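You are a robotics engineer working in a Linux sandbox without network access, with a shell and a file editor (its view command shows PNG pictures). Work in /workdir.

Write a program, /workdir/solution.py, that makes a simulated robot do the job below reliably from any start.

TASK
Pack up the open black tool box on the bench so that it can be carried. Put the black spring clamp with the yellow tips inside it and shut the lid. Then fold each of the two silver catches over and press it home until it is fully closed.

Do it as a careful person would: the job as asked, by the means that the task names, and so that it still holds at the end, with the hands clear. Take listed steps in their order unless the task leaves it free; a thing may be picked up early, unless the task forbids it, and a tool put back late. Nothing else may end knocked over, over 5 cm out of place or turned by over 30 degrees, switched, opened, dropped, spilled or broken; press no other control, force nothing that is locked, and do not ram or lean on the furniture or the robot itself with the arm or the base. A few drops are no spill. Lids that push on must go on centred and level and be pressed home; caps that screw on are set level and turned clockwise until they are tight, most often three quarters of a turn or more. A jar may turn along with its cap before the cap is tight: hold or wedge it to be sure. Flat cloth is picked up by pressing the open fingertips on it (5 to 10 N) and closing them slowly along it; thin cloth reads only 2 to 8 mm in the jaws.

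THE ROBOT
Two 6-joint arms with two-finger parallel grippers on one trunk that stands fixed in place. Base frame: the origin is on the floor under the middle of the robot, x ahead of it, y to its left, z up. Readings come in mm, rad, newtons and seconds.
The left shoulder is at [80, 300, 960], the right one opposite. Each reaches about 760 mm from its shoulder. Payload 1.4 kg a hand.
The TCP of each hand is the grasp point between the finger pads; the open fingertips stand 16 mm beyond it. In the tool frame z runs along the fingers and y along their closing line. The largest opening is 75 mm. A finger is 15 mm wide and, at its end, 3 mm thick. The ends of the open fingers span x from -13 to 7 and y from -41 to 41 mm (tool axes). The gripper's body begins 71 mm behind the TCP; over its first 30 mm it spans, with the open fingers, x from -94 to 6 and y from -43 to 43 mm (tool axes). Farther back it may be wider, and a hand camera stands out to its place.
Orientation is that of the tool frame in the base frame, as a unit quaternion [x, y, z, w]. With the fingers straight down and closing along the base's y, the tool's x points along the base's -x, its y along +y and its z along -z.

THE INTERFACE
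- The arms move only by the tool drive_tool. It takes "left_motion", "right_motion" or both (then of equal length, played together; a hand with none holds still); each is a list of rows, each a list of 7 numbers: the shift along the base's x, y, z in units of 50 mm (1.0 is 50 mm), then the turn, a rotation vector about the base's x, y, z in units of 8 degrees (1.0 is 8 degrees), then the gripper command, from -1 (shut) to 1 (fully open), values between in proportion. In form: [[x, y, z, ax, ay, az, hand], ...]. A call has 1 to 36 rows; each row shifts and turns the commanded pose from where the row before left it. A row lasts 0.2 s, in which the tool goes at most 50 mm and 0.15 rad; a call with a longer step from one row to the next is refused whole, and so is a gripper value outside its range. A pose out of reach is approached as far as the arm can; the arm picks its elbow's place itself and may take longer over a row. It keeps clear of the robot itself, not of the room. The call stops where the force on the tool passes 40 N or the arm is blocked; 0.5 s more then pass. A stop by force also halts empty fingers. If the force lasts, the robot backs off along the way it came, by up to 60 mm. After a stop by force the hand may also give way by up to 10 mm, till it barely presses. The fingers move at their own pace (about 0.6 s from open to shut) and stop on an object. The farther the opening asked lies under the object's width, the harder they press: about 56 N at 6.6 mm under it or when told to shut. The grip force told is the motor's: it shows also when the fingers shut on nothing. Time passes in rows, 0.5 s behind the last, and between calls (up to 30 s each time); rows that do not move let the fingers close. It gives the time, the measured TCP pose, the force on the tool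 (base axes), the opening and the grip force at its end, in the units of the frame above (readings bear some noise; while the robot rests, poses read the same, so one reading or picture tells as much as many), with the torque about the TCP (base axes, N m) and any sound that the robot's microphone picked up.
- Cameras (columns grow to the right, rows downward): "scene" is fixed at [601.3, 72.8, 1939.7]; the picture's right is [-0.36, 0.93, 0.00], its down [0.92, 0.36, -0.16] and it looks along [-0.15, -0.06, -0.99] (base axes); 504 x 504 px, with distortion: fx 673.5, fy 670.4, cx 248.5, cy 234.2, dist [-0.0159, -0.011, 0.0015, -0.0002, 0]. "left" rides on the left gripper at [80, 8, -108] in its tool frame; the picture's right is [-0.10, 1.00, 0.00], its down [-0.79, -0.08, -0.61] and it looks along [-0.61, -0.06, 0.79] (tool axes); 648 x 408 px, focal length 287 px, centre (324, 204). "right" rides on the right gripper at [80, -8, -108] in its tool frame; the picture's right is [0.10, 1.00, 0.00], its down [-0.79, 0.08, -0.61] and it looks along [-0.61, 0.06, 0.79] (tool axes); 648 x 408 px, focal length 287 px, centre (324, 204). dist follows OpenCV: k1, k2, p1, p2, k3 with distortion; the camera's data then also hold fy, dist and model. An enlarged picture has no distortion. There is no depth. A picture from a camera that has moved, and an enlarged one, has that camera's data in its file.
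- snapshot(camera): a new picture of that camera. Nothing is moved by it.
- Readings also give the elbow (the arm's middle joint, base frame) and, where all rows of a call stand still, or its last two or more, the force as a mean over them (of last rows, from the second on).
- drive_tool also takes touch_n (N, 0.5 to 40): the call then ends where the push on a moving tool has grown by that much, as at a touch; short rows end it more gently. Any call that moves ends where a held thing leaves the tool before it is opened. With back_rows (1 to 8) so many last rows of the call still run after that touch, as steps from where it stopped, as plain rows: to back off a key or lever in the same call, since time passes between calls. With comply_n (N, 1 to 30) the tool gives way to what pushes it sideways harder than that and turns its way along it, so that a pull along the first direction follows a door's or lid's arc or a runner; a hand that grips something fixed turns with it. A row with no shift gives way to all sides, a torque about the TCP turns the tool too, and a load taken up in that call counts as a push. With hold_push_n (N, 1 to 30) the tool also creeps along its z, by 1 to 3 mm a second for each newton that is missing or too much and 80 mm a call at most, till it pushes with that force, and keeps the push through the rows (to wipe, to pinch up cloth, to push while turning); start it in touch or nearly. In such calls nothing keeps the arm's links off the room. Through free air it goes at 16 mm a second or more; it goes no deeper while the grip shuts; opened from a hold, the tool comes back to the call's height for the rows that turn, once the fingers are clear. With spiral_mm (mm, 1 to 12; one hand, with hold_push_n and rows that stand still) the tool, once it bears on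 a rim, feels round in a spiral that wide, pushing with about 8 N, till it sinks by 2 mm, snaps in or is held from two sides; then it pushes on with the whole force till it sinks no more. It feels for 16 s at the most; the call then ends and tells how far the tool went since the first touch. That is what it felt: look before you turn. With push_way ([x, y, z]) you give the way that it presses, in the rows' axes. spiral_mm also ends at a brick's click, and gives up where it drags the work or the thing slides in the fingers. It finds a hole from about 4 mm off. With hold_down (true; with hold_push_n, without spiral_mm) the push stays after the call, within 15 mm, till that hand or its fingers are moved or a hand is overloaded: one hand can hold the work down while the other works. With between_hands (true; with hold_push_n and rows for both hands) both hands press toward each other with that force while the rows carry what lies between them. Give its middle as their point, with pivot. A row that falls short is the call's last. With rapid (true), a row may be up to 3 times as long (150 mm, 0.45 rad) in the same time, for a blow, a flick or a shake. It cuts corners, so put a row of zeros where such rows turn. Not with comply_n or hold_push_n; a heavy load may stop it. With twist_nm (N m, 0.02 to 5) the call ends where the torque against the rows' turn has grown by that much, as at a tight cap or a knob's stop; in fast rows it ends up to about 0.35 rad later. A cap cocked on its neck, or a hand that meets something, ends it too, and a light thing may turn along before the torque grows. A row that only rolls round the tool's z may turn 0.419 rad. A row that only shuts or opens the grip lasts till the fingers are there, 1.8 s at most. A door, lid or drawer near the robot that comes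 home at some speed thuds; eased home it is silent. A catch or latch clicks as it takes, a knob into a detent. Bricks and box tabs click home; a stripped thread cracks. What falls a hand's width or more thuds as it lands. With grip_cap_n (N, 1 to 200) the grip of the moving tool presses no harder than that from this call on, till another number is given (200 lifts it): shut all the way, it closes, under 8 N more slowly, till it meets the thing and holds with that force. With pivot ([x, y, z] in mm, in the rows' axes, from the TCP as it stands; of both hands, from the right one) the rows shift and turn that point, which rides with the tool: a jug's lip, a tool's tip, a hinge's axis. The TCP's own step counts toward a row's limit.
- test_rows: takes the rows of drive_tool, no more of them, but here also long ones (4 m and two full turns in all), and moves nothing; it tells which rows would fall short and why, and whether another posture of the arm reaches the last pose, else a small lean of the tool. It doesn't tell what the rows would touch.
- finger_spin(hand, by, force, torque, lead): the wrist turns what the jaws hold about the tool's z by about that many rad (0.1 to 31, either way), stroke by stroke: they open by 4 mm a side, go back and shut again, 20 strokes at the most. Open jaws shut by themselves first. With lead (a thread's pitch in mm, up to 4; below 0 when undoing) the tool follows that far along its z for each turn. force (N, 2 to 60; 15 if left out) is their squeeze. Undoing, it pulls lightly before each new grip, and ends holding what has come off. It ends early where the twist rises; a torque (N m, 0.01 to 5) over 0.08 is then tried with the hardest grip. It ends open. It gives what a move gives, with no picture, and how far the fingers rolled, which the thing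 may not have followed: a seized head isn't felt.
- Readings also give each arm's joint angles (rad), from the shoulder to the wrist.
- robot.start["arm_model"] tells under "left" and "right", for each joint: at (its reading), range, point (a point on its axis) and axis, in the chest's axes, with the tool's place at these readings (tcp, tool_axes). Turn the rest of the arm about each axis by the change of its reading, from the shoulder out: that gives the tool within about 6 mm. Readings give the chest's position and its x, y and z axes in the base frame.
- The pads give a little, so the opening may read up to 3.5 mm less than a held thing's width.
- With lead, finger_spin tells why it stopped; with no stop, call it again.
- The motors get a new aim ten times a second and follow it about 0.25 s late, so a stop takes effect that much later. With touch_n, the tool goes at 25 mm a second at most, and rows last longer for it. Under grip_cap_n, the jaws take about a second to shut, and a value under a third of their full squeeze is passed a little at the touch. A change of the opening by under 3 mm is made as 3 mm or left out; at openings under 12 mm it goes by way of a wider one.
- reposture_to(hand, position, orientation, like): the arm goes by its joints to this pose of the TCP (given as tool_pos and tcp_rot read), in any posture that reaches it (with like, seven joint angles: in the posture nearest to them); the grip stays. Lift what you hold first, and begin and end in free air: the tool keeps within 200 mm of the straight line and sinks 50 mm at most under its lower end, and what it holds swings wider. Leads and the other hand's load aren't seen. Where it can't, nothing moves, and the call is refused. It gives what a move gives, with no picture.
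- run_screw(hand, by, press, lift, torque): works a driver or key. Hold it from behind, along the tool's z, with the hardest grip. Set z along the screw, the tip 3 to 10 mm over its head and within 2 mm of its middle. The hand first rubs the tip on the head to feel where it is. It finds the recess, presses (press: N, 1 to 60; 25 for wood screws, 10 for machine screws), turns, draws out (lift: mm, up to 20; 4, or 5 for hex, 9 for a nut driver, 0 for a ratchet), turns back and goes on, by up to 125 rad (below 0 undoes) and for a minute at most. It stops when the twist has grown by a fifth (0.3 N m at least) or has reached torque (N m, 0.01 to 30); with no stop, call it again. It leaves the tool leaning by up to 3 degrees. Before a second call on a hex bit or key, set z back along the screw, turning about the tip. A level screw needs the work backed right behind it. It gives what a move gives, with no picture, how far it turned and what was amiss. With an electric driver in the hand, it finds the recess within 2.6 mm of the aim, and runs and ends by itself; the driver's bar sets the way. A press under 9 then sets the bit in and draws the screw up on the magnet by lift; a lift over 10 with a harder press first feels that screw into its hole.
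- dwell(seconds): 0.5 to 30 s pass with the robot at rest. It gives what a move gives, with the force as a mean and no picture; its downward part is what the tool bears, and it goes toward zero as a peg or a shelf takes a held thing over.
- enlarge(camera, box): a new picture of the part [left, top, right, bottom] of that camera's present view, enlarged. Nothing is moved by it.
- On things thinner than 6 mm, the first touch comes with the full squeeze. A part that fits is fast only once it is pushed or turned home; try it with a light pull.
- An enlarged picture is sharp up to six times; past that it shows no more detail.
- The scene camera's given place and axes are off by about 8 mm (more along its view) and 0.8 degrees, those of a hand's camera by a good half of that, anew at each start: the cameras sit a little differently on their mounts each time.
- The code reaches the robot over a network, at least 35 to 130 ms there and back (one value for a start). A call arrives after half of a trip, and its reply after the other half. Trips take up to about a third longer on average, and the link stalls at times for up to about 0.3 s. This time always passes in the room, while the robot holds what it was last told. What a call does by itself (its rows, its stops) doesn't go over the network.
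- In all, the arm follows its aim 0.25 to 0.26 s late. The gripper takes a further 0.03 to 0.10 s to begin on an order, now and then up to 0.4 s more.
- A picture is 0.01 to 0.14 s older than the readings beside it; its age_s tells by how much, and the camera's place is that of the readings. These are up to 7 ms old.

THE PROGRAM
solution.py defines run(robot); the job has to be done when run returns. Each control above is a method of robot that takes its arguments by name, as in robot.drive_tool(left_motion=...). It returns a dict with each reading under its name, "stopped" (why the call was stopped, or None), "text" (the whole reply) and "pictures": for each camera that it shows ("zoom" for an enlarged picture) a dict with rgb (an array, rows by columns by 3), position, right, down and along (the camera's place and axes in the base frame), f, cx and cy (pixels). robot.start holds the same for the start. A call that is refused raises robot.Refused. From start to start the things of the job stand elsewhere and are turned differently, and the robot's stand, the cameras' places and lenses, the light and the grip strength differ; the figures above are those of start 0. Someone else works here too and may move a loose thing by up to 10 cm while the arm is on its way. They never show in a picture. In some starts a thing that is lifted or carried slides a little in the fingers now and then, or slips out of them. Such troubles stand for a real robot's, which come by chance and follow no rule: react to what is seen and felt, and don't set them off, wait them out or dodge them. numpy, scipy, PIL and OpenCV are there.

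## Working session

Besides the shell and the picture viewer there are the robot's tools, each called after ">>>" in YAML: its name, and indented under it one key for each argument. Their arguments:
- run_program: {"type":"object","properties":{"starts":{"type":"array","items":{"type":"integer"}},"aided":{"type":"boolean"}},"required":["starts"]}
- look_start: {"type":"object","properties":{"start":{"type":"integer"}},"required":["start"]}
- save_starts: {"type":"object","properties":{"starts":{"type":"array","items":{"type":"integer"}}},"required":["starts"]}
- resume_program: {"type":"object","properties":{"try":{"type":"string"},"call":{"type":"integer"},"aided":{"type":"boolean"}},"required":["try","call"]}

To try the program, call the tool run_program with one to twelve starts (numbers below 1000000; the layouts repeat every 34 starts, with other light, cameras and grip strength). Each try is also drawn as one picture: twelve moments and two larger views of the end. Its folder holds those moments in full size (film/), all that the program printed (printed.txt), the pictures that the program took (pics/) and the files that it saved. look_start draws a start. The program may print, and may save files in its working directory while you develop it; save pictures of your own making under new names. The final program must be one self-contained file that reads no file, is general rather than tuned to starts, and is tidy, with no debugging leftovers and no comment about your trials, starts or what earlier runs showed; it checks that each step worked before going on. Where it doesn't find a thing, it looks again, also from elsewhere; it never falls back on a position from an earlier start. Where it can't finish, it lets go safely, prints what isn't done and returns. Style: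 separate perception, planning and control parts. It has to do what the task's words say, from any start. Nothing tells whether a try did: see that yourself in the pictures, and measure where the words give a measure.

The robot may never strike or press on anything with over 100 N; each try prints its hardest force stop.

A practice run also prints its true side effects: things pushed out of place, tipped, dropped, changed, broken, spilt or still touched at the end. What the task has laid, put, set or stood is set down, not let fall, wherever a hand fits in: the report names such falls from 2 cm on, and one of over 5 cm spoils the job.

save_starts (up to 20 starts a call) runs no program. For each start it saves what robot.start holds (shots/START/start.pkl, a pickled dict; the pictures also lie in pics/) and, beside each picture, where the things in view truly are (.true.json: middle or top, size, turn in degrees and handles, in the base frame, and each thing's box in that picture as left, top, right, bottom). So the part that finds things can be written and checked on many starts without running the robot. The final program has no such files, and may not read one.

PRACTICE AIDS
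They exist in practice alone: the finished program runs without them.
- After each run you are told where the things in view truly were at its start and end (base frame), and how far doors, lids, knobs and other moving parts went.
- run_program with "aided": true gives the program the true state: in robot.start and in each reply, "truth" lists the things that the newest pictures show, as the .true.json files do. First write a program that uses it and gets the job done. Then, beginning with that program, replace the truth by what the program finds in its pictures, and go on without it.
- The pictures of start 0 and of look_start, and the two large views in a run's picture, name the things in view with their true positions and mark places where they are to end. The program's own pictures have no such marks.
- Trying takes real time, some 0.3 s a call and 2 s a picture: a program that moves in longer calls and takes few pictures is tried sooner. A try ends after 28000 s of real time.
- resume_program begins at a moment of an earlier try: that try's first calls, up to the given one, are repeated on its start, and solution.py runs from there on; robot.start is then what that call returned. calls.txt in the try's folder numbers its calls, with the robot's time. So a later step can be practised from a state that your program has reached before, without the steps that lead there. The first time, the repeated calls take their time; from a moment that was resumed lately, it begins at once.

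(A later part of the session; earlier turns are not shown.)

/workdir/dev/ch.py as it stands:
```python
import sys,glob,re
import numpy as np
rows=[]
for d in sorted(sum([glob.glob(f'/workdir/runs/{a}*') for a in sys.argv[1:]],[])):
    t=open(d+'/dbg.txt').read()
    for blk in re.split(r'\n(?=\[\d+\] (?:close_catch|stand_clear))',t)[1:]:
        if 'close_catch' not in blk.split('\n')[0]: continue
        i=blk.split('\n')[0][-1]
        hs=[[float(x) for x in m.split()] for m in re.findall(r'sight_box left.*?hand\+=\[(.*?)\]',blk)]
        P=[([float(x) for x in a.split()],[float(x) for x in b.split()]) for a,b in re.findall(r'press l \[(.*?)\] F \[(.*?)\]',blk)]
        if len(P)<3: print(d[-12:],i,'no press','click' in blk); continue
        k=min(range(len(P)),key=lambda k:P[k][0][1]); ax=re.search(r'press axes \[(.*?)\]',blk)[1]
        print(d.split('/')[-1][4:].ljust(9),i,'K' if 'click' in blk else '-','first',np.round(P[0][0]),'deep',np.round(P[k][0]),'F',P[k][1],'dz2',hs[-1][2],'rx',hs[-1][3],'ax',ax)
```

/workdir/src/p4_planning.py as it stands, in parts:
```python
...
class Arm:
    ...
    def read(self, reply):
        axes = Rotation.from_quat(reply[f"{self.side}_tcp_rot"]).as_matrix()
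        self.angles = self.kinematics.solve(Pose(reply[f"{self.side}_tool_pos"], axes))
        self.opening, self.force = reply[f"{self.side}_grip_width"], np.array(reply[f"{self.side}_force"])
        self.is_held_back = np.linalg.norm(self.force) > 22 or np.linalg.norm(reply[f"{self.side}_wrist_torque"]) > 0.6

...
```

>>> run_program:
  starts: [113,115,126,127,128,130]
  aided: true

```text
start 113: the program ran to its end; ended at 225 s after 114 calls; force stops 0; side effects: none; picture: runs/036_start113/film.png
truly, at the start (base frame, mm): spring clamp middle [626.0, 164.0, 872.0], turned -8.0 degrees; tool box middle [570.0, -35.0, 921.0], turned 180.0 degrees; tool box lid middle [570.0, -209.0, 1079.0], turned to 105.0 degrees (shut 0.0, open 105.0); tool box left catch middle [682.0, 105.0, 939.0], turned to 100.0 degrees (shut 0.0, open 100.0); tool box right catch middle [458.0, 105.0, 939.0], turned to 100.0 degrees (shut 0.0, open 100.0); a tuning peg middle [483.0, -365.0, 939.0], turned to -0.0 degrees (shut -180.0, open 180.0); low e tuning peg middle [483.0, -415.0, 939.0], turned to -180.0 degrees (shut -180.0, open 180.0); microfibre cloth middle [415.0, -507.0, 863.0], its own corners [[487.0, -587.0, 863.0], [494.0, -440.0, 866.0], [347.0, -430.0, 866.0], [340.0, -577.0, 864.0]], 100% lying open; b tuning peg middle [597.0, -365.0, 939.0], turned to -90.0 degrees (shut -180.0, open 180.0); top e tuning peg middle [597.0, -415.0, 939.0], turned to 0.0 degrees (shut -180.0, open 180.0); cork neck rest middle [540.0, -580.0, 893.0], turned 90.0 degrees; marker pen middle [730.0, 150.0, 869.0], turned 90.0 degrees
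truly, at the end (base frame, mm): tool box middle [588.0, -34.0, 921.0], turned -180.0 degrees; tool box lid middle [588.0, -31.0, 1026.0], turned to -0.0 degrees (shut 0.0, open 105.0); tool box left catch middle [700.0, 79.0, 986.0], turned to 0.0 degrees (shut 0.0, open 100.0); tool box right catch middle [476.0, 78.0, 986.0], turned to 0.0 degrees (shut 0.0, open 100.0); d tuning peg middle [483.0, -315.0, 939.0], turned to 90.0 degrees (shut -180.0, open 180.0); a tuning peg middle [483.0, -365.0, 939.0], turned to -0.0 degrees (shut -180.0, open 180.0); low e tuning peg middle [483.0, -415.0, 939.0], turned to -180.0 degrees (shut -180.0, open 180.0); g tuning peg middle [597.0, -315.0, 939.0], turned to 0.0 degrees (shut -180.0, open 180.0); marker pen middle [730.0, 150.0, 869.0], turned 90.0 degrees; b tuning peg middle [597.0, -365.0, 939.0], turned to -90.0 degrees (shut -180.0, open 180.0); top e tuning peg middle [597.0, -415.0, 939.0], turned to 0.0 degrees (shut -180.0, open 180.0); microfibre cloth middle [415.0, -507.0, 863.0], its own corners [[487.0, -587.0, 863.0], [494.0, -440.0, 866.0], [347.0, -430.0, 866.0], [340.0, -577.0, 864.0]], 100% lying open
truly, parts that move: tool box lid turns from 0 (shut) to 105 (open) degrees: 105 at the start, -0 to 105 on the way, -0 at the end; tool box left catch turns from 0 (shut) to 100 (open) degrees: 100 at the start, -0 to 100 on the way, 0 at the end; tool box right catch turns from 0 (shut) to 100 (open) degrees: 100 at the start, -0 to 100 on the way, 0 at the end; a tuning peg turns from -180 (shut) to 180 (open) degrees: -0 at the start, -0 to -0 on the way, -0 at the end; low e tuning peg turns from -180 (shut) to 180 (open) degrees: -180 at the start, -180 to -180 on the way, -180 at the end; b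 tuning peg turns from -180 (shut) to 180 (open) degrees: -90 at the start, -90 to -90 on the way, -90 at the end; top e tuning peg turns from -180 (shut) to 180 (open) degrees: 0 at the start, 0 to 0 on the way, 0 at the end; g tuning peg turns from -180 (shut) to 180 (open) degrees: 0 at the start, 0 to 0 on the way, 0 at the end

start 115: the program ran to its end; ended at 240 s after 120 calls; force stops 0; side effects: none; picture: runs/036_start115/film.png
truly, at the start (base frame, mm): spring clamp middle [611.0, 239.0, 872.0], turned -64.0 degrees; tool box middle [620.0, 15.0, 921.0], turned 180.0 degrees; tool box lid middle [620.0, -159.0, 1079.0], turned to 105.0 degrees (shut 0.0, open 105.0); tool box left catch middle [732.0, 155.0, 939.0], turned to 100.0 degrees (shut 0.0, open 100.0); tool box right catch middle [508.0, 155.0, 939.0], turned to 100.0 degrees (shut 0.0, open 100.0); a tuning peg middle [533.0, -315.0, 939.0], turned to -0.0 degrees (shut -180.0, open 180.0); microfibre cloth middle [465.0, -457.0, 863.0], its own corners [[537.0, -537.0, 863.0], [544.0, -390.0, 866.0], [397.0, -380.0, 866.0], [390.0, -527.0, 864.0]], 100% lying open; b tuning peg middle [647.0, -315.0, 939.0], turned to -90.0 degrees (shut -180.0, open 180.0); top e tuning peg middle [647.0, -365.0, 939.0], turned to 0.0 degrees (shut -180.0, open 180.0); cork neck rest middle [590.0, -530.0, 893.0], turned 90.0 degrees; label printer plug middle [750.0, -130.0, 872.0], turned 90.0 degrees; marker pen middle [780.0, 200.0, 869.0], turned 90.0 degrees
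truly, at the end (base frame, mm): tool box middle [635.0, 18.0, 922.0], turned -180.0 degrees; tool box lid middle [635.0, 21.0, 1026.0], turned to -0.0 degrees (shut 0.0, open 105.0); tool box left catch middle [747.0, 131.0, 986.0], turned to 0.0 degrees (shut 0.0, open 100.0); tool box right catch middle [523.0, 130.0, 986.0], turned to 0.0 degrees (shut 0.0, open 100.0); d tuning peg middle [533.0, -265.0, 939.0], turned to 90.0 degrees (shut -180.0, open 180.0); a tuning peg middle [533.0, -315.0, 939.0], turned to -0.0 degrees (shut -180.0, open 180.0); marker pen middle [780.0, 200.0, 869.0], turned 90.0 degrees; low e tuning peg middle [533.0, -365.0, 939.0], turned to -180.0 degrees (shut -180.0, open 180.0); g tuning peg middle [647.0, -265.0, 939.0], turned to 0.0 degrees (shut -180.0, open 180.0); b tuning peg middle [647.0, -315.0, 939.0], turned to -90.0 degrees (shut -180.0, open 180.0)
truly, parts that move: tool box lid turns from 0 (shut) to 105 (open) degrees: 105 at the start, -0 to 105 on the way, -0 at the end; tool box left catch turns from 0 (shut) to 100 (open) degrees: 100 at the start, -0 to 100 on the way, 0 at the end; tool box right catch turns from 0 (shut) to 100 (open) degrees: 100 at the start, -0 to 100 on the way, 0 at the end; a tuning peg turns from -180 (shut) to 180 (open) degrees: -0 at the start, -0 to -0 on the way, -0 at the end; b tuning peg turns from -180 (shut) to 180 (open) degrees: -90 at the start, -90 to -90 on the way, -90 at the end; top e tuning peg turns from -180 (shut) to 180 (open) degrees: 0 at the start, 0 to 0 on the way, 0 at the end; guitar low e string slides from 0 (shut) to 3 (open) mm: -0 at the start, -0 to -0 on the way, -0 at the end; guitar a string slides from 0 (shut) to 3 (open) mm: -0 at the start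, -0 to -0 on the way, -0 at the end

start 126: the program ran to its end; ended at 221 s after 112 calls; force stops 0; side effects: none; picture: runs/036_start126/film.png
truly, at the start (base frame, mm): spring clamp middle [531.0, 160.0, 872.0], turned 156.0 degrees; tool box middle [570.0, -85.0, 921.0], turned 180.0 degrees; tool box lid middle [570.0, -259.0, 1079.0], turned to 105.0 degrees (shut 0.0, open 105.0); tool box left catch middle [682.0, 55.0, 939.0], turned to 100.0 degrees (shut 0.0, open 100.0); tool box right catch middle [458.0, 55.0, 939.0], turned to 100.0 degrees (shut 0.0, open 100.0); low e tuning peg middle [483.0, -465.0, 939.0], turned to -180.0 degrees (shut -180.0, open 180.0); microfibre cloth middle [415.0, -557.0, 863.0], its own corners [[487.0, -637.0, 863.0], [494.0, -490.0, 866.0], [347.0, -480.0, 866.0], [340.0, -627.0, 864.0]], 100% lying open; top e tuning peg middle [597.0, -465.0, 939.0], turned to 0.0 degrees (shut -180.0, open 180.0); cork neck rest middle [540.0, -630.0, 893.0], turned 90.0 degrees; marker pen middle [730.0, 100.0, 869.0], turned 90.0 degrees; label printer plug middle [700.0, -230.0, 872.0], turned 90.0 degrees
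truly, at the end (base frame, mm): tool box middle [575.0, -82.0, 922.0], turned 180.0 degrees; tool box lid middle [575.0, -78.0, 1026.0], turned to -0.0 degrees (shut 0.0, open 105.0); tool box left catch middle [687.0, 30.0, 986.0], turned to 0.0 degrees (shut 0.0, open 100.0); tool box right catch middle [463.0, 31.0, 986.0], turned to 0.0 degrees (shut 0.0, open 100.0); d tuning peg middle [483.0, -365.0, 939.0], turned to 90.0 degrees (shut -180.0, open 180.0); a tuning peg middle [483.0, -415.0, 939.0], turned to -0.0 degrees (shut -180.0, open 180.0); low e tuning peg middle [483.0, -465.0, 939.0], turned to -180.0 degrees (shut -180.0, open 180.0); marker pen middle [730.0, 100.0, 869.0], turned 90.0 degrees; g tuning peg middle [597.0, -365.0, 939.0], turned to 0.0 degrees (shut -180.0, open 180.0); b tuning peg middle [597.0, -415.0, 939.0], turned to -90.0 degrees (shut -180.0, open 180.0)
truly, parts that move: tool box lid turns from 0 (shut) to 105 (open) degrees: 105 at the start, -0 to 105 on the way, -0 at the end; tool box left catch turns from 0 (shut) to 100 (open) degrees: 100 at the start, -0 to 100 on the way, 0 at the end; tool box right catch turns from 0 (shut) to 100 (open) degrees: 100 at the start, -0 to 100 on the way, 0 at the end; low e tuning peg turns from -180 (shut) to 180 (open) degrees: -180 at the start, -180 to -180 on the way, -180 at the end; top e tuning peg turns from -180 (shut) to 180 (open) degrees: 0 at the start, 0 to 0 on the way, 0 at the end; g tuning peg turns from -180 (shut) to 180 (open) degrees: 0 at the start, 0 to 0 on the way, 0 at the end; b tuning peg turns from -180 (shut) to 180 (open) degrees: -90 at the start, -90 to -90 on the way, -90 at the end; d tuning peg turns from -180 (shut) to 180 (open) degrees: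 90 at the start, 90 to 90 on the way, 90 at the end

start 127: the program ran to its end; ended at 243 s after 122 calls; force stops 0; side effects: none; picture: runs/036_start127/film.png
truly, at the start (base frame, mm): spring clamp middle [487.0, 75.0, 872.0], turned 178.0 degrees; tool box middle [520.0, -85.0, 921.0], turned 180.0 degrees; tool box lid middle [520.0, -259.0, 1079.0], turned to 105.0 degrees (shut 0.0, open 105.0); tool box left catch middle [632.0, 55.0, 939.0], turned to 100.0 degrees (shut 0.0, open 100.0); tool box right catch middle [408.0, 55.0, 939.0], turned to 100.0 degrees (shut 0.0, open 100.0); a tuning peg middle [433.0, -415.0, 939.0], turned to -0.0 degrees (shut -180.0, open 180.0); low e tuning peg middle [433.0, -465.0, 939.0], turned to -180.0 degrees (shut -180.0, open 180.0); microfibre cloth middle [365.0, -557.0, 863.0], its own corners [[437.0, -637.0, 863.0], [444.0, -490.0, 866.0], [297.0, -480.0, 866.0], [290.0, -627.0, 864.0]], 100% lying open; b tuning peg middle [547.0, -415.0, 939.0], turned to -90.0 degrees (shut -180.0, open 180.0); top e tuning peg middle [547.0, -465.0, 939.0], turned to 0.0 degrees (shut -180.0, open 180.0); cork neck rest middle [490.0, -630.0, 893.0], turned 90.0 degrees; marker pen middle [680.0, 100.0, 869.0], turned 90.0 degrees
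truly, at the end (base frame, mm): tool box middle [526.0, -81.0, 922.0], turned 180.0 degrees; tool box lid middle [526.0, -78.0, 1026.0], turned to -0.0 degrees (shut 0.0, open 105.0); tool box left catch middle [639.0, 31.0, 986.0], turned to 0.0 degrees (shut 0.0, open 100.0); tool box right catch middle [415.0, 32.0, 986.0], turned to 0.0 degrees (shut 0.0, open 100.0); d tuning peg middle [433.0, -365.0, 939.0], turned to 90.0 degrees (shut -180.0, open 180.0); a tuning peg middle [433.0, -415.0, 939.0], turned to -0.0 degrees (shut -180.0, open 180.0); low e tuning peg middle [433.0, -465.0, 939.0], turned to -180.0 degrees (shut -180.0, open 180.0); marker pen middle [681.0, 89.0, 869.0], turned 89.0 degrees; g tuning peg middle [547.0, -365.0, 939.0], turned to 0.0 degrees (shut -180.0, open 180.0); b tuning peg middle [547.0, -415.0, 939.0], turned to -90.0 degrees (shut -180.0, open 180.0)
truly, parts that move: tool box lid turns from 0 (shut) to 105 (open) degrees: 105 at the start, -0 to 105 on the way, -0 at the end; tool box left catch turns from 0 (shut) to 100 (open) degrees: 100 at the start, -0 to 100 on the way, 0 at the end; tool box right catch turns from 0 (shut) to 100 (open) degrees: 100 at the start, -0 to 100 on the way, 0 at the end; a tuning peg turns from -180 (shut) to 180 (open) degrees: -0 at the start, -0 to -0 on the way, -0 at the end; low e tuning peg turns from -180 (shut) to 180 (open) degrees: -180 at the start, -180 to -180 on the way, -180 at the end; b tuning peg turns from -180 (shut) to 180 (open) degrees: -90 at the start, -90 to -90 on the way, -90 at the end; top e tuning peg turns from -180 (shut) to 180 (open) degrees: 0 at the start, 0 to 0 on the way, 0 at the end; guitar low e string slides from 0 (shut) to 3 (open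) mm: -0 at the start, -0 to -0 on the way, -0 at the end

start 128: the program ran to its end; ended at 223 s after 109 calls; force stops 0; side effects: none; picture: runs/036_start128/film.png
truly, at the start (base frame, mm): spring clamp middle [481.0, 208.0, 872.0], turned 95.0 degrees; tool box middle [520.0, 15.0, 921.0], turned 180.0 degrees; tool box lid middle [520.0, -159.0, 1079.0], turned to 105.0 degrees (shut 0.0, open 105.0); tool box left catch middle [632.0, 155.0, 939.0], turned to 100.0 degrees (shut 0.0, open 100.0); tool box right catch middle [408.0, 155.0, 939.0], turned to 100.0 degrees (shut 0.0, open 100.0); microfibre cloth middle [365.0, -457.0, 863.0], its own corners [[437.0, -537.0, 863.0], [444.0, -390.0, 866.0], [297.0, -380.0, 866.0], [290.0, -527.0, 864.0]], 100% lying open; b tuning peg middle [547.0, -315.0, 939.0], turned to -90.0 degrees (shut -180.0, open 180.0); g tuning peg middle [547.0, -265.0, 939.0], turned to 0.0 degrees (shut -180.0, open 180.0); top e tuning peg middle [547.0, -365.0, 939.0], turned to 0.0 degrees (shut -180.0, open 180.0); cork neck rest middle [490.0, -530.0, 893.0], turned 90.0 degrees; marker pen middle [680.0, 200.0, 869.0], turned 90.0 degrees
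truly, at the end (base frame, mm): tool box middle [530.0, 18.0, 922.0], turned -180.0 degrees; tool box lid middle [530.0, 21.0, 1026.0], turned to -0.0 degrees (shut 0.0, open 105.0); tool box left catch middle [642.0, 130.0, 986.0], turned to 0.0 degrees (shut 0.0, open 100.0); tool box right catch middle [418.0, 130.0, 986.0], turned to 0.0 degrees (shut 0.0, open 100.0); d tuning peg middle [433.0, -265.0, 939.0], turned to 90.0 degrees (shut -180.0, open 180.0); a tuning peg middle [433.0, -315.0, 939.0], turned to -0.0 degrees (shut -180.0, open 180.0); low e tuning peg middle [433.0, -365.0, 939.0], turned to -180.0 degrees (shut -180.0, open 180.0); g tuning peg middle [547.0, -265.0, 939.0], turned to 0.0 degrees (shut -180.0, open 180.0); marker pen middle [680.0, 200.0, 869.0], turned 90.0 degrees; b tuning peg middle [547.0, -315.0, 939.0], turned to -90.0 degrees (shut -180.0, open 180.0); microfibre cloth middle [365.0, -457.0, 863.0], its own corners [[437.0, -537.0, 863.0], [444.0, -390.0, 866.0], [297.0, -380.0, 866.0], [290.0, -527.0, 864.0]], 100% lying open; top e tuning peg middle [547.0, -365.0, 939.0], turned to 0.0 degrees (shut -180.0, open 180.0)
truly, parts that move: tool box lid turns from 0 (shut) to 105 (open) degrees: 105 at the start, -0 to 105 on the way, -0 at the end; tool box left catch turns from 0 (shut) to 100 (open) degrees: 100 at the start, 0 to 100 on the way, 0 at the end; tool box right catch turns from 0 (shut) to 100 (open) degrees: 100 at the start, 0 to 100 on the way, 0 at the end; b tuning peg turns from -180 (shut) to 180 (open) degrees: -90 at the start, -90 to -90 on the way, -90 at the end; g tuning peg turns from -180 (shut) to 180 (open) degrees: 0 at the start, 0 to 0 on the way, 0 at the end; top e tuning peg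 turns from -180 (shut) to 180 (open) degrees: 0 at the start, 0 to 0 on the way, 0 at the end; low e tuning peg turns from -180 (shut) to 180 (open) degrees: -180 at the start, -180 to -180 on the way, -180 at the end; a tuning peg turns from -180 (shut) to 180 (open) degrees: -0 at the start, -0 to -0 on the way, -0 at the end

start 130: the program ran to its end; ended at 247 s after 117 calls; force stops 0; side effects: none; picture: runs/036_start130/film.png
truly, at the start (base frame, mm): spring clamp middle [656.0, 115.0, 872.0], turned -3.0 degrees; tool box middle [620.0, -85.0, 921.0], turned 180.0 degrees; tool box lid middle [620.0, -259.0, 1079.0], turned to 105.0 degrees (shut 0.0, open 105.0); tool box left catch middle [732.0, 55.0, 939.0], turned to 100.0 degrees (shut 0.0, open 100.0); tool box right catch middle [508.0, 55.0, 939.0], turned to 100.0 degrees (shut 0.0, open 100.0); a tuning peg middle [533.0, -415.0, 939.0], turned to -0.0 degrees (shut -180.0, open 180.0); microfibre cloth middle [465.0, -557.0, 863.0], its own corners [[537.0, -637.0, 863.0], [544.0, -490.0, 866.0], [397.0, -480.0, 866.0], [390.0, -627.0, 864.0]], 100% lying open; low e tuning peg middle [533.0, -465.0, 939.0], turned to -180.0 degrees (shut -180.0, open 180.0); b tuning peg middle [647.0, -415.0, 939.0], turned to -90.0 degrees (shut -180.0, open 180.0); top e tuning peg middle [647.0, -465.0, 939.0], turned to 0.0 degrees (shut -180.0, open 180.0); cork neck rest middle [590.0, -630.0, 893.0], turned 90.0 degrees; label printer plug middle [750.0, -230.0, 872.0], turned 90.0 degrees; marker pen middle [780.0, 100.0, 869.0], turned 90.0 degrees
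truly, at the end (base frame, mm): tool box middle [627.0, -84.0, 921.0], turned 180.0 degrees; tool box lid middle [627.0, -80.0, 1026.0], turned to -0.0 degrees (shut 0.0, open 105.0); tool box left catch middle [740.0, 29.0, 986.0], turned to 0.0 degrees (shut 0.0, open 100.0); tool box right catch middle [516.0, 30.0, 986.0], turned to 0.0 degrees (shut 0.0, open 100.0); d tuning peg middle [533.0, -365.0, 939.0], turned to 90.0 degrees (shut -180.0, open 180.0); marker pen middle [780.0, 100.0, 869.0], turned 90.0 degrees; a tuning peg middle [533.0, -415.0, 939.0], turned to -0.0 degrees (shut -180.0, open 180.0); low e tuning peg middle [533.0, -465.0, 939.0], turned to -180.0 degrees (shut -180.0, open 180.0); g tuning peg middle [647.0, -365.0, 939.0], turned to 0.0 degrees (shut -180.0, open 180.0)
truly, parts that move: tool box lid turns from 0 (shut) to 105 (open) degrees: 105 at the start, -0 to 105 on the way, -0 at the end; tool box left catch turns from 0 (shut) to 100 (open) degrees: 100 at the start, -0 to 100 on the way, 0 at the end; tool box right catch turns from 0 (shut) to 100 (open) degrees: 100 at the start, -0 to 100 on the way, 0 at the end; a tuning peg turns from -180 (shut) to 180 (open) degrees: -0 at the start, -0 to -0 on the way, -0 at the end; low e tuning peg turns from -180 (shut) to 180 (open) degrees: -180 at the start, -180 to -180 on the way, -180 at the end; b tuning peg turns from -180 (shut) to 180 (open) degrees: -90 at the start, -90 to -90 on the way, -90 at the end; top e tuning peg turns from -180 (shut) to 180 (open) degrees: 0 at the start, 0 to 0 on the way, 0 at the end; guitar low e string slides from 0 (shut) to 3 (open) mm: -0 at the start, -0 to -0 on the way, -0 at the end
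```

```bash
cd /workdir; (cd dev && python3 sm.py 036); python3 dev/ch.py 036 | sed 's/dz2.*//'; grep -h sight_catch runs/036*/dbg.txt | sed 's/TRUE.*//; s/-> \(...\)[0-9]* /\1 /; s/ 0. *0. *0. *\]//' | awk '{$1="";$2="";$3=""; printf "%s |",$0; if(NR%3==0) print ""}'; echo; cut -c1-150 runs/036_start113/dbg.txt | sed 's/TRUE box \(\[[^]]*\]\).*/\1/' | awk '/close_catch 1/{f=1} f'; grep -o "TRUE box \[[^]]*\]" runs/036_start113/dbg.txt | uniq
```

```text
start113 T g[-33 27] L lid p5 K c0 K c1 box+5+0 Kb end | fb.85 wb.79 fc.86 sc.56 hp.61 
start115 T g[8 0] L lid p5 K c0 K c1 box+5+1 Kb end | fb.79 wb.71 fc.81 sc.73 hp.65 
start126 T g[24 0] L lid p5 K c0 K c1 box+4+1 K end | fb.72 wb.68 fc.83 sc.80 hp.85 
start127 T g[-19 21] L lid p5 K c0 K c1 box+3+2 Kb end | fb.84 wb.78 fc.86 sc.75 hp.69 
start128 T g[22 -0] L lid p5 K c0 K c1 box+5+1 K end | fb.84 wb.83 fc.85 sc.74 hp.84 
start130 T g[-34 26] L lid p5 K c0 K c1 box+4+0 Kb end | fb.83 wb.74 fc.84 sc.64 hp.62 
start113  0 K first [-112.  129.  139.] deep [-112.  112.  138.] F [2.0, 15.0, -0.0] 
start113  1 K first [106. 123. 138.] deep [110. 111. 139.] F [-2.0, 16.0, 1.0] 
start115  0 K first [-114.  131.  139.] deep [-114.  110.  139.] F [-1.0, 20.0, -1.0] 
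start115  1 K first [105. 123. 140.] deep [111. 109. 141.] F [6.0, 15.0, -1.0] 
start126  0 K first [-114.  132.  137.] deep [-113.  111.  138.] F [-1.0, 15.0, -2.0] 
start126  1 K first [108. 127. 142.] deep [107. 118. 142.] F [-10.0, 15.0, -0.0] 
start127  0 K first [-114.  131.  140.] deep [-113.  114.  139.] F [-2.0, 19.0, 0.0] 
start127  1 K first [109. 127. 144.] deep [110. 117. 143.] F [-5.0, 20.0, 3.0] 
start128  0 K first [-111.  131.  138.] deep [-112.  114.  139.] F [-0.0, 13.0, -2.0] 
start128  1 K first [110. 127. 141.] deep [111. 109. 139.] F [-1.0, 16.0, -0.0] 
start130  0 K first [-115.  129.  141.] deep [-114.  110.  139.] F [-4.0, 18.0, -0.0] 
start130  1 K first [109. 127. 144.] deep [109. 120. 145.] F [-3.0, 15.0, 0.0] 
   5.7 [(0.88, 39, 29)] hand+=[-2. -3.1 4.3 |   0.6 [(0.87, 42, 31)] hand+=[ 0.6 -0.1 -0.1 |   4.2 [(0.93, 44, 34)] hand+=[-2.4 -3.5 -0.1 |
   0.5 [(0.94, 44, 34)] hand+=[-0.3 -0.3 0.4 |   4.7 [(0.91, 41, 32)] hand+=[ 0.9 -0. -4.7 |   0.8 [(0.9, 43, 33)] hand+=[ 0.5 0.3 -0.6 |
   3.8 [(0.86, 36, 26)] hand+=[ 2.5 1.3 -2.7 |   1.0 [(0.89, 37, 28)] hand+=[-0.2 0.6 -0.9 |   4.4 [(0.88, 40, 29)] hand+=[ 1.1 -1.2 -4.1 |
   0.8 [(0.88, 40, 29)] hand+=[ 0.8 -0.4 -0.1 |   3.2 [(0.96, 45, 36)] hand+=[ 0.6 -0.7 -3.1 |   0.7 [(0.96, 45, 36)] hand+=[ 0.5 -0.4 -0.4 |
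   3.7 [(0.88, 42, 29)] hand+=[ 0.1 -2. -3.1 |   0.9 [(0.89, 41, 30)] hand+=[ 0.5 -0.8 -0.3 |   4.7 [(0.93, 41, 32)] hand+=[-0.5 -3.4 -3.3 |
   2.0 [(0.92, 41, 31)] hand+=[-0.1 -2. -0.2 |   2.2 [(0.87, 43, 30)] hand+=[ 2.2 -0.2 0.5 |   2.0 [(0.92, 44, 33)] hand+=[-0.3 -1.9 -0.5 |
   5.1 [(0.91, 41, 33)] hand+=[-0.4 -3.9 -3.4 |   1.9 [(0.91, 41, 33)] hand+=[-0.4 -1.9 -0. |   5.0 [(0.86, 38, 28)] hand+=[-1.2 -4.4 -2.2 |
   3.5 [(0.8, 37, 23)] hand+=[-1.5 -2.9 -1.4 |
[83] close_catch 1
[83] take_bearings left
    [84] follow l at [-109.  360.  230.] err [-1.3 -0.4  0.7] 0.2d F [-1. -2. -3.] w 0 
  [85/p25] watch_box  -> [0.0] [(0.81, 258, 114), (0.81, 258, 114)]  [575. -35.]
  [86/p26] sight_box left -> True lid 0.0 [(0.86, 214, 82)] hand+=[ 3.7  6.3  1.6  0.7 -0.6 -0.3] [575. -35.]
    [87] grip l 0 -> 0.0
    [88] follow l at [105. 217.  53.] err [1.2 1.4 4.3] 0.6d F [-5.  0.  1.] w 0 
  [89/p27] sight_box left -> True lid 0.0 [(0.71, 109, 57)] hand+=[-4.  -5.  -0.5 -0.2  0.2 -0.2] [575. -35.]
    [90] follow l at [104. 157.  45.] err [ 0.3  0.4 -8.2] 1.1d F [ 8.  1. -2.] w 0 
    [91] follow l at [104. 135. 137.] err [ 0.3 -0.7 -3.9] 0.8d F [ 1.  1. -2.] w 0 touch
    [92] follow l at [104. 148. 138.] err [ 0.4  0.8 -1.7] 0.2d F [10. -0. -2.] w 0 
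  [93/p28] sight_catch left -> 4.210591640496555 [(0.93, 44, 34)] hand+=[-2.4 -3.5 -0.1  0.   0.   0. ] [575. -35.]
    [94] follow l at [103. 148. 140.] err [-0.6 -0.1 -0.2] 0.2d F [-7.  0.  1.] w 0 
  [95/p29] sight_catch left -> 0.5574787078797513 [(0.94, 44, 34)] hand+=[-0.3 -0.3  0.4  0.   0.   0. ] [575. -35.]
[95] back_box
    [96] grip r 0 -> 0.0
    [97] follow r at [ -31. -157.  164.] err [-0.3 -0.1  0.4] 0.4d F [-0. -2.  1.] w 0 
    [98] follow r at [ 106. -163.  154.] err [ 1.8 -0.8  2. ] 0.4d F [-17.   2.   0.] w 0 
    [99] follow r at [ 105. -132.  147.] err [ 0.5 -0.3 -4.7] 0.3d F [ 7. -1.  0.] w 0 
    [100] follow r at [ 105. -133.  151.] err [-0.1 -0.5 -2.5] 0.3d F [ 8. -0. -2.] w 0 
    press axes [ 50. -86. -13.] [ 49.  86. -13.]
     [101] press l [106.2 123.3 138.3] F [3. 1. 1.] off 4 r [ 107.4 -107.7  154. ] F [ 9. -1.  0.] off 7
     [102] press l [104.2 116.6 139.1] F [-2.  2.  0.] off 9 r [103.3 -94.9 162.9] F [-6.  0. -1.] off 5
     [103] press l [105.7 115.9 139.2] F [0. 3. 1.] off 15 r [103.  -92.9 162.6] F [-9. -4.  2.] off 17
     [104] press l [106.  115.  138.9] F [-2.  6.  2.] off 27 r [103.6 -91.7 162.5] F [-3. -6.  3.] off 30
     [105] press l [108.9 114.1 139.4] F [-1.  8.  1.] off 40 r [107.1 -90.6 162.3] F [-10.  -9.   3.] off 44
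     [106] press l [109.6 113.  139.3] F [ 3. 12.  1.] off 53 r [107.8 -89.4 162.3] F [  5. -12.   5.] off 58
     [107] press l [109.4 111.9 139.2] F [-2. 14.  0.] off 65 r [107.6 -88.1 162. ] F [ -3. -14.   5.] off 71
     [108] press l [110.5 110.9 139. ] F [-2. 16.  1.] off 79 r [108.8 -87.1 162.1] F [ -2. -17.   5.] off 85
   !! call 109 ['heard: click', 'stopped in row 5 (left hand): the arm was blocked (hand on something outside); the commanded pose is now the measured
     [110] press l [103.8 123.7 139. ] F [-8.  0.  0.] off 15 r [ 106.2 -106.1  160.4] F [-11.   0.  -0.] off 13
    [111] follow l at [ 96. 168. 141.] err [-7.  -9.3  0.1] 2.6d F [-6.  0.  0.] w 0 
    [112] follow r at [  99. -153.  146.] err [-5.7 10.2 -4.4] 2.6d F [-15.   3.  -0.] w 0 
[112] stand_clear
    [113] follow l at [-107.  325.  277.] err [-2.3 -2.7 -0.3] 0.9d F [3. 2. 1.] w 0 
    [114] follow r at [-282. -189.  291.] err [-3.1  3.5  2.2] 0.5d F [ 2. -1.  2.] w 0 
TRUE box [570. -35.]
TRUE box [570. -34.]
TRUE box [570. -35.]
TRUE box [575. -35.]
```

```bash
cd /workdir && python3 - <<'E'
import glob,re,numpy as np
R=[]
for d in sorted(sum([glob.glob(f'runs/{a}*') for a in '025 026 027 028 033 034 035 036'.split()],[])):
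    t=open(d+'/dbg.txt').read()
    for blk in re.split(r'\n(?=\[\d+\] (?:close_catch|stand_clear))',t)[1:]:
        if 'close_catch' not in blk.split('\n')[0] or 'press axes' not in blk: continue
        P=np.array([[float(x) for x in a.split()] for a in re.findall(r'press l .*? r \[(.*?)\]',blk)])[:-1]
        R.append((int(blk.split('\n')[0][-1]),P[:,2].min(),P[:,2].max(),P[-1,1]))
R=np.array(R)
for i in (0,1):
    r=R[R[:,0]==i]; print(i,len(r),r.mean(0).round(1),r.std(0).round(1),r.min(0),r.max(0))
E
ls runs/036_start113/film | head -20
```

```text
0 69 [   0.   149.8  152.5 -101.1] [0.  1.  1.7 6.6] [   0.   147.8  149.3 -115.9] [  0.  152.  156.5 -88.5]
1 65 [  1.  150.5 152.2 -99. ] [0.  2.2 2.8 7.2] [   1.   146.6  147.7 -116.9] [  1.  158.7 162.9 -87.1]
00_0s.png
01_10s.png
02_34s.png
03_48s.png
04_65s.png
05_78s.png
06_100s.png
07_120s.png
08_144s.png
09_171s.png
10_200s.png
11_225s.png
```

View /workdir/runs/036_start113/film.png

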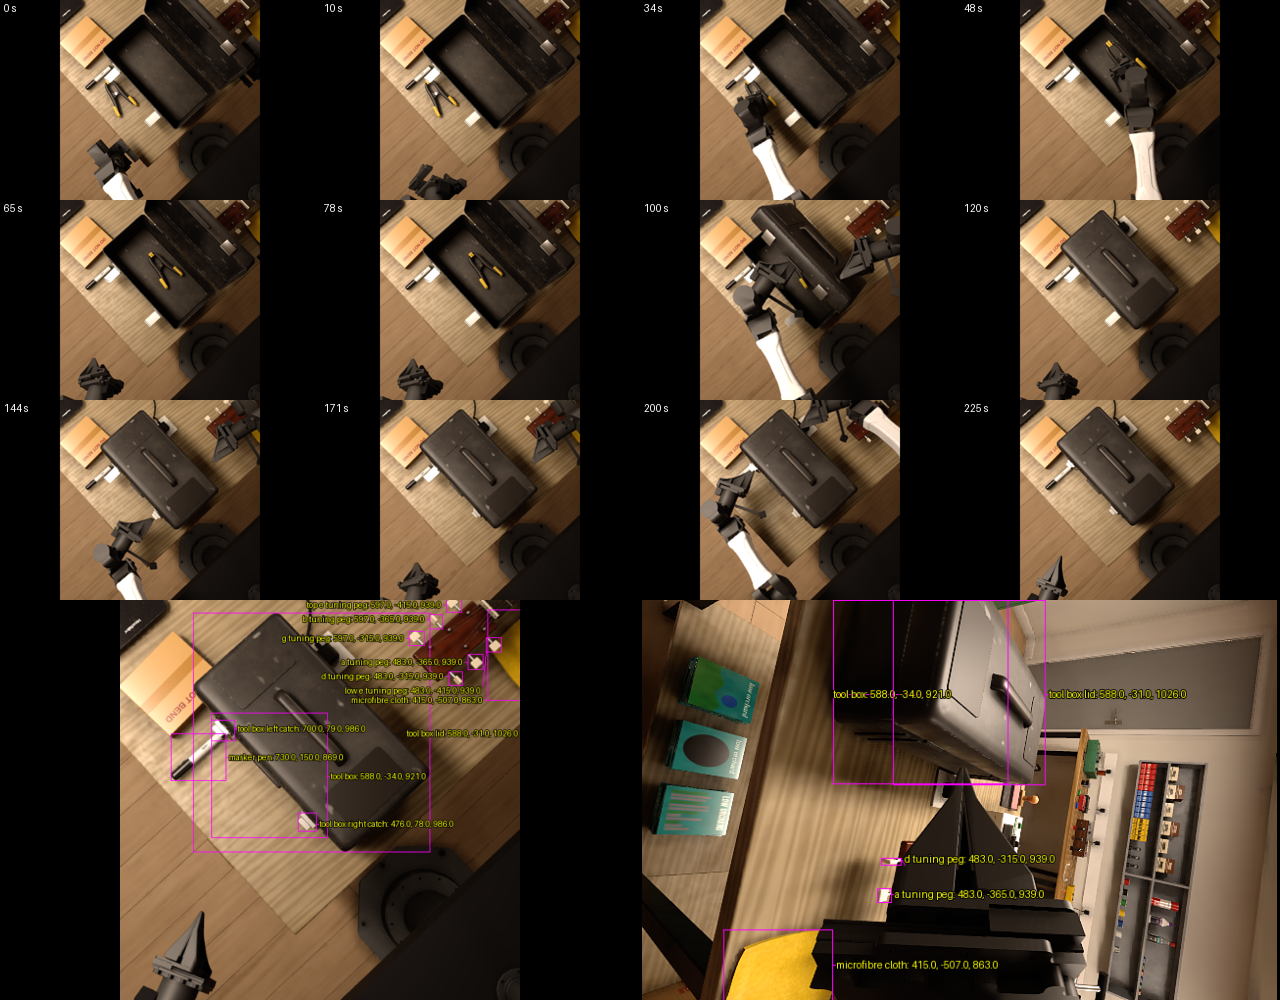

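```bash
cd /workdir && cat build.sh && ls src dev && grep -n "BRACE_SPOT" src/*.py && wc -l src/*.py
```

```text
#!/bin/bash
# usage: build.sh [extra dev files appended]
cd /workdir; python3 -c "import sys; print('\n\n\n'.join(open(f).read().strip() for f in sys.argv[1:]))" src/p*.py "$@" > solution.py; python3 -c "import ast;ast.parse(open('solution.py').read())"
dev:
a.py
base.py
bv.py
cal.py
cal2.py
cal3.py
ch.py
cj.py
col.py
dv.py
e1.py
e2.py
e3.py
e4.py
e5.py
e6.py
e7.py
ed.py
ev.py
ev2.py
ev3.py
ev4.py
fake.py
force_box.py
force_lid.py
fr.py
fr2.py
hd.pkl
hd.py
hv.py
lib.py
log.py
mont.py
old_control.py
peek.py
pr.py
rect.py
res.py
sm.py
stop_clamp.py
t.py
t2.py
t3.py
tune.py

src:
p0_geometry.py
p1_shapes.py
p2_vision.py
p3_finding.py
p3b_eyes.py
p4_planning.py
p5_moves.py
p6_control.py
p7_task.py
src/p7_task.py:12:BRACE_SPOT = (LID_HINGE[1], 150.0)
src/p7_task.py:267:        spot, brace = room.box.at((place, *next(self.catch_spots[index]))), room.box.at((place, *BRACE_SPOT))
  107 src/p0_geometry.py
   53 src/p1_shapes.py
  274 src/p2_vision.py
  118 src/p3_finding.py
  138 src/p3b_eyes.py
  276 src/p4_planning.py
  313 src/p5_moves.py
  153 src/p6_control.py
  311 src/p7_task.py
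 1743 total
```

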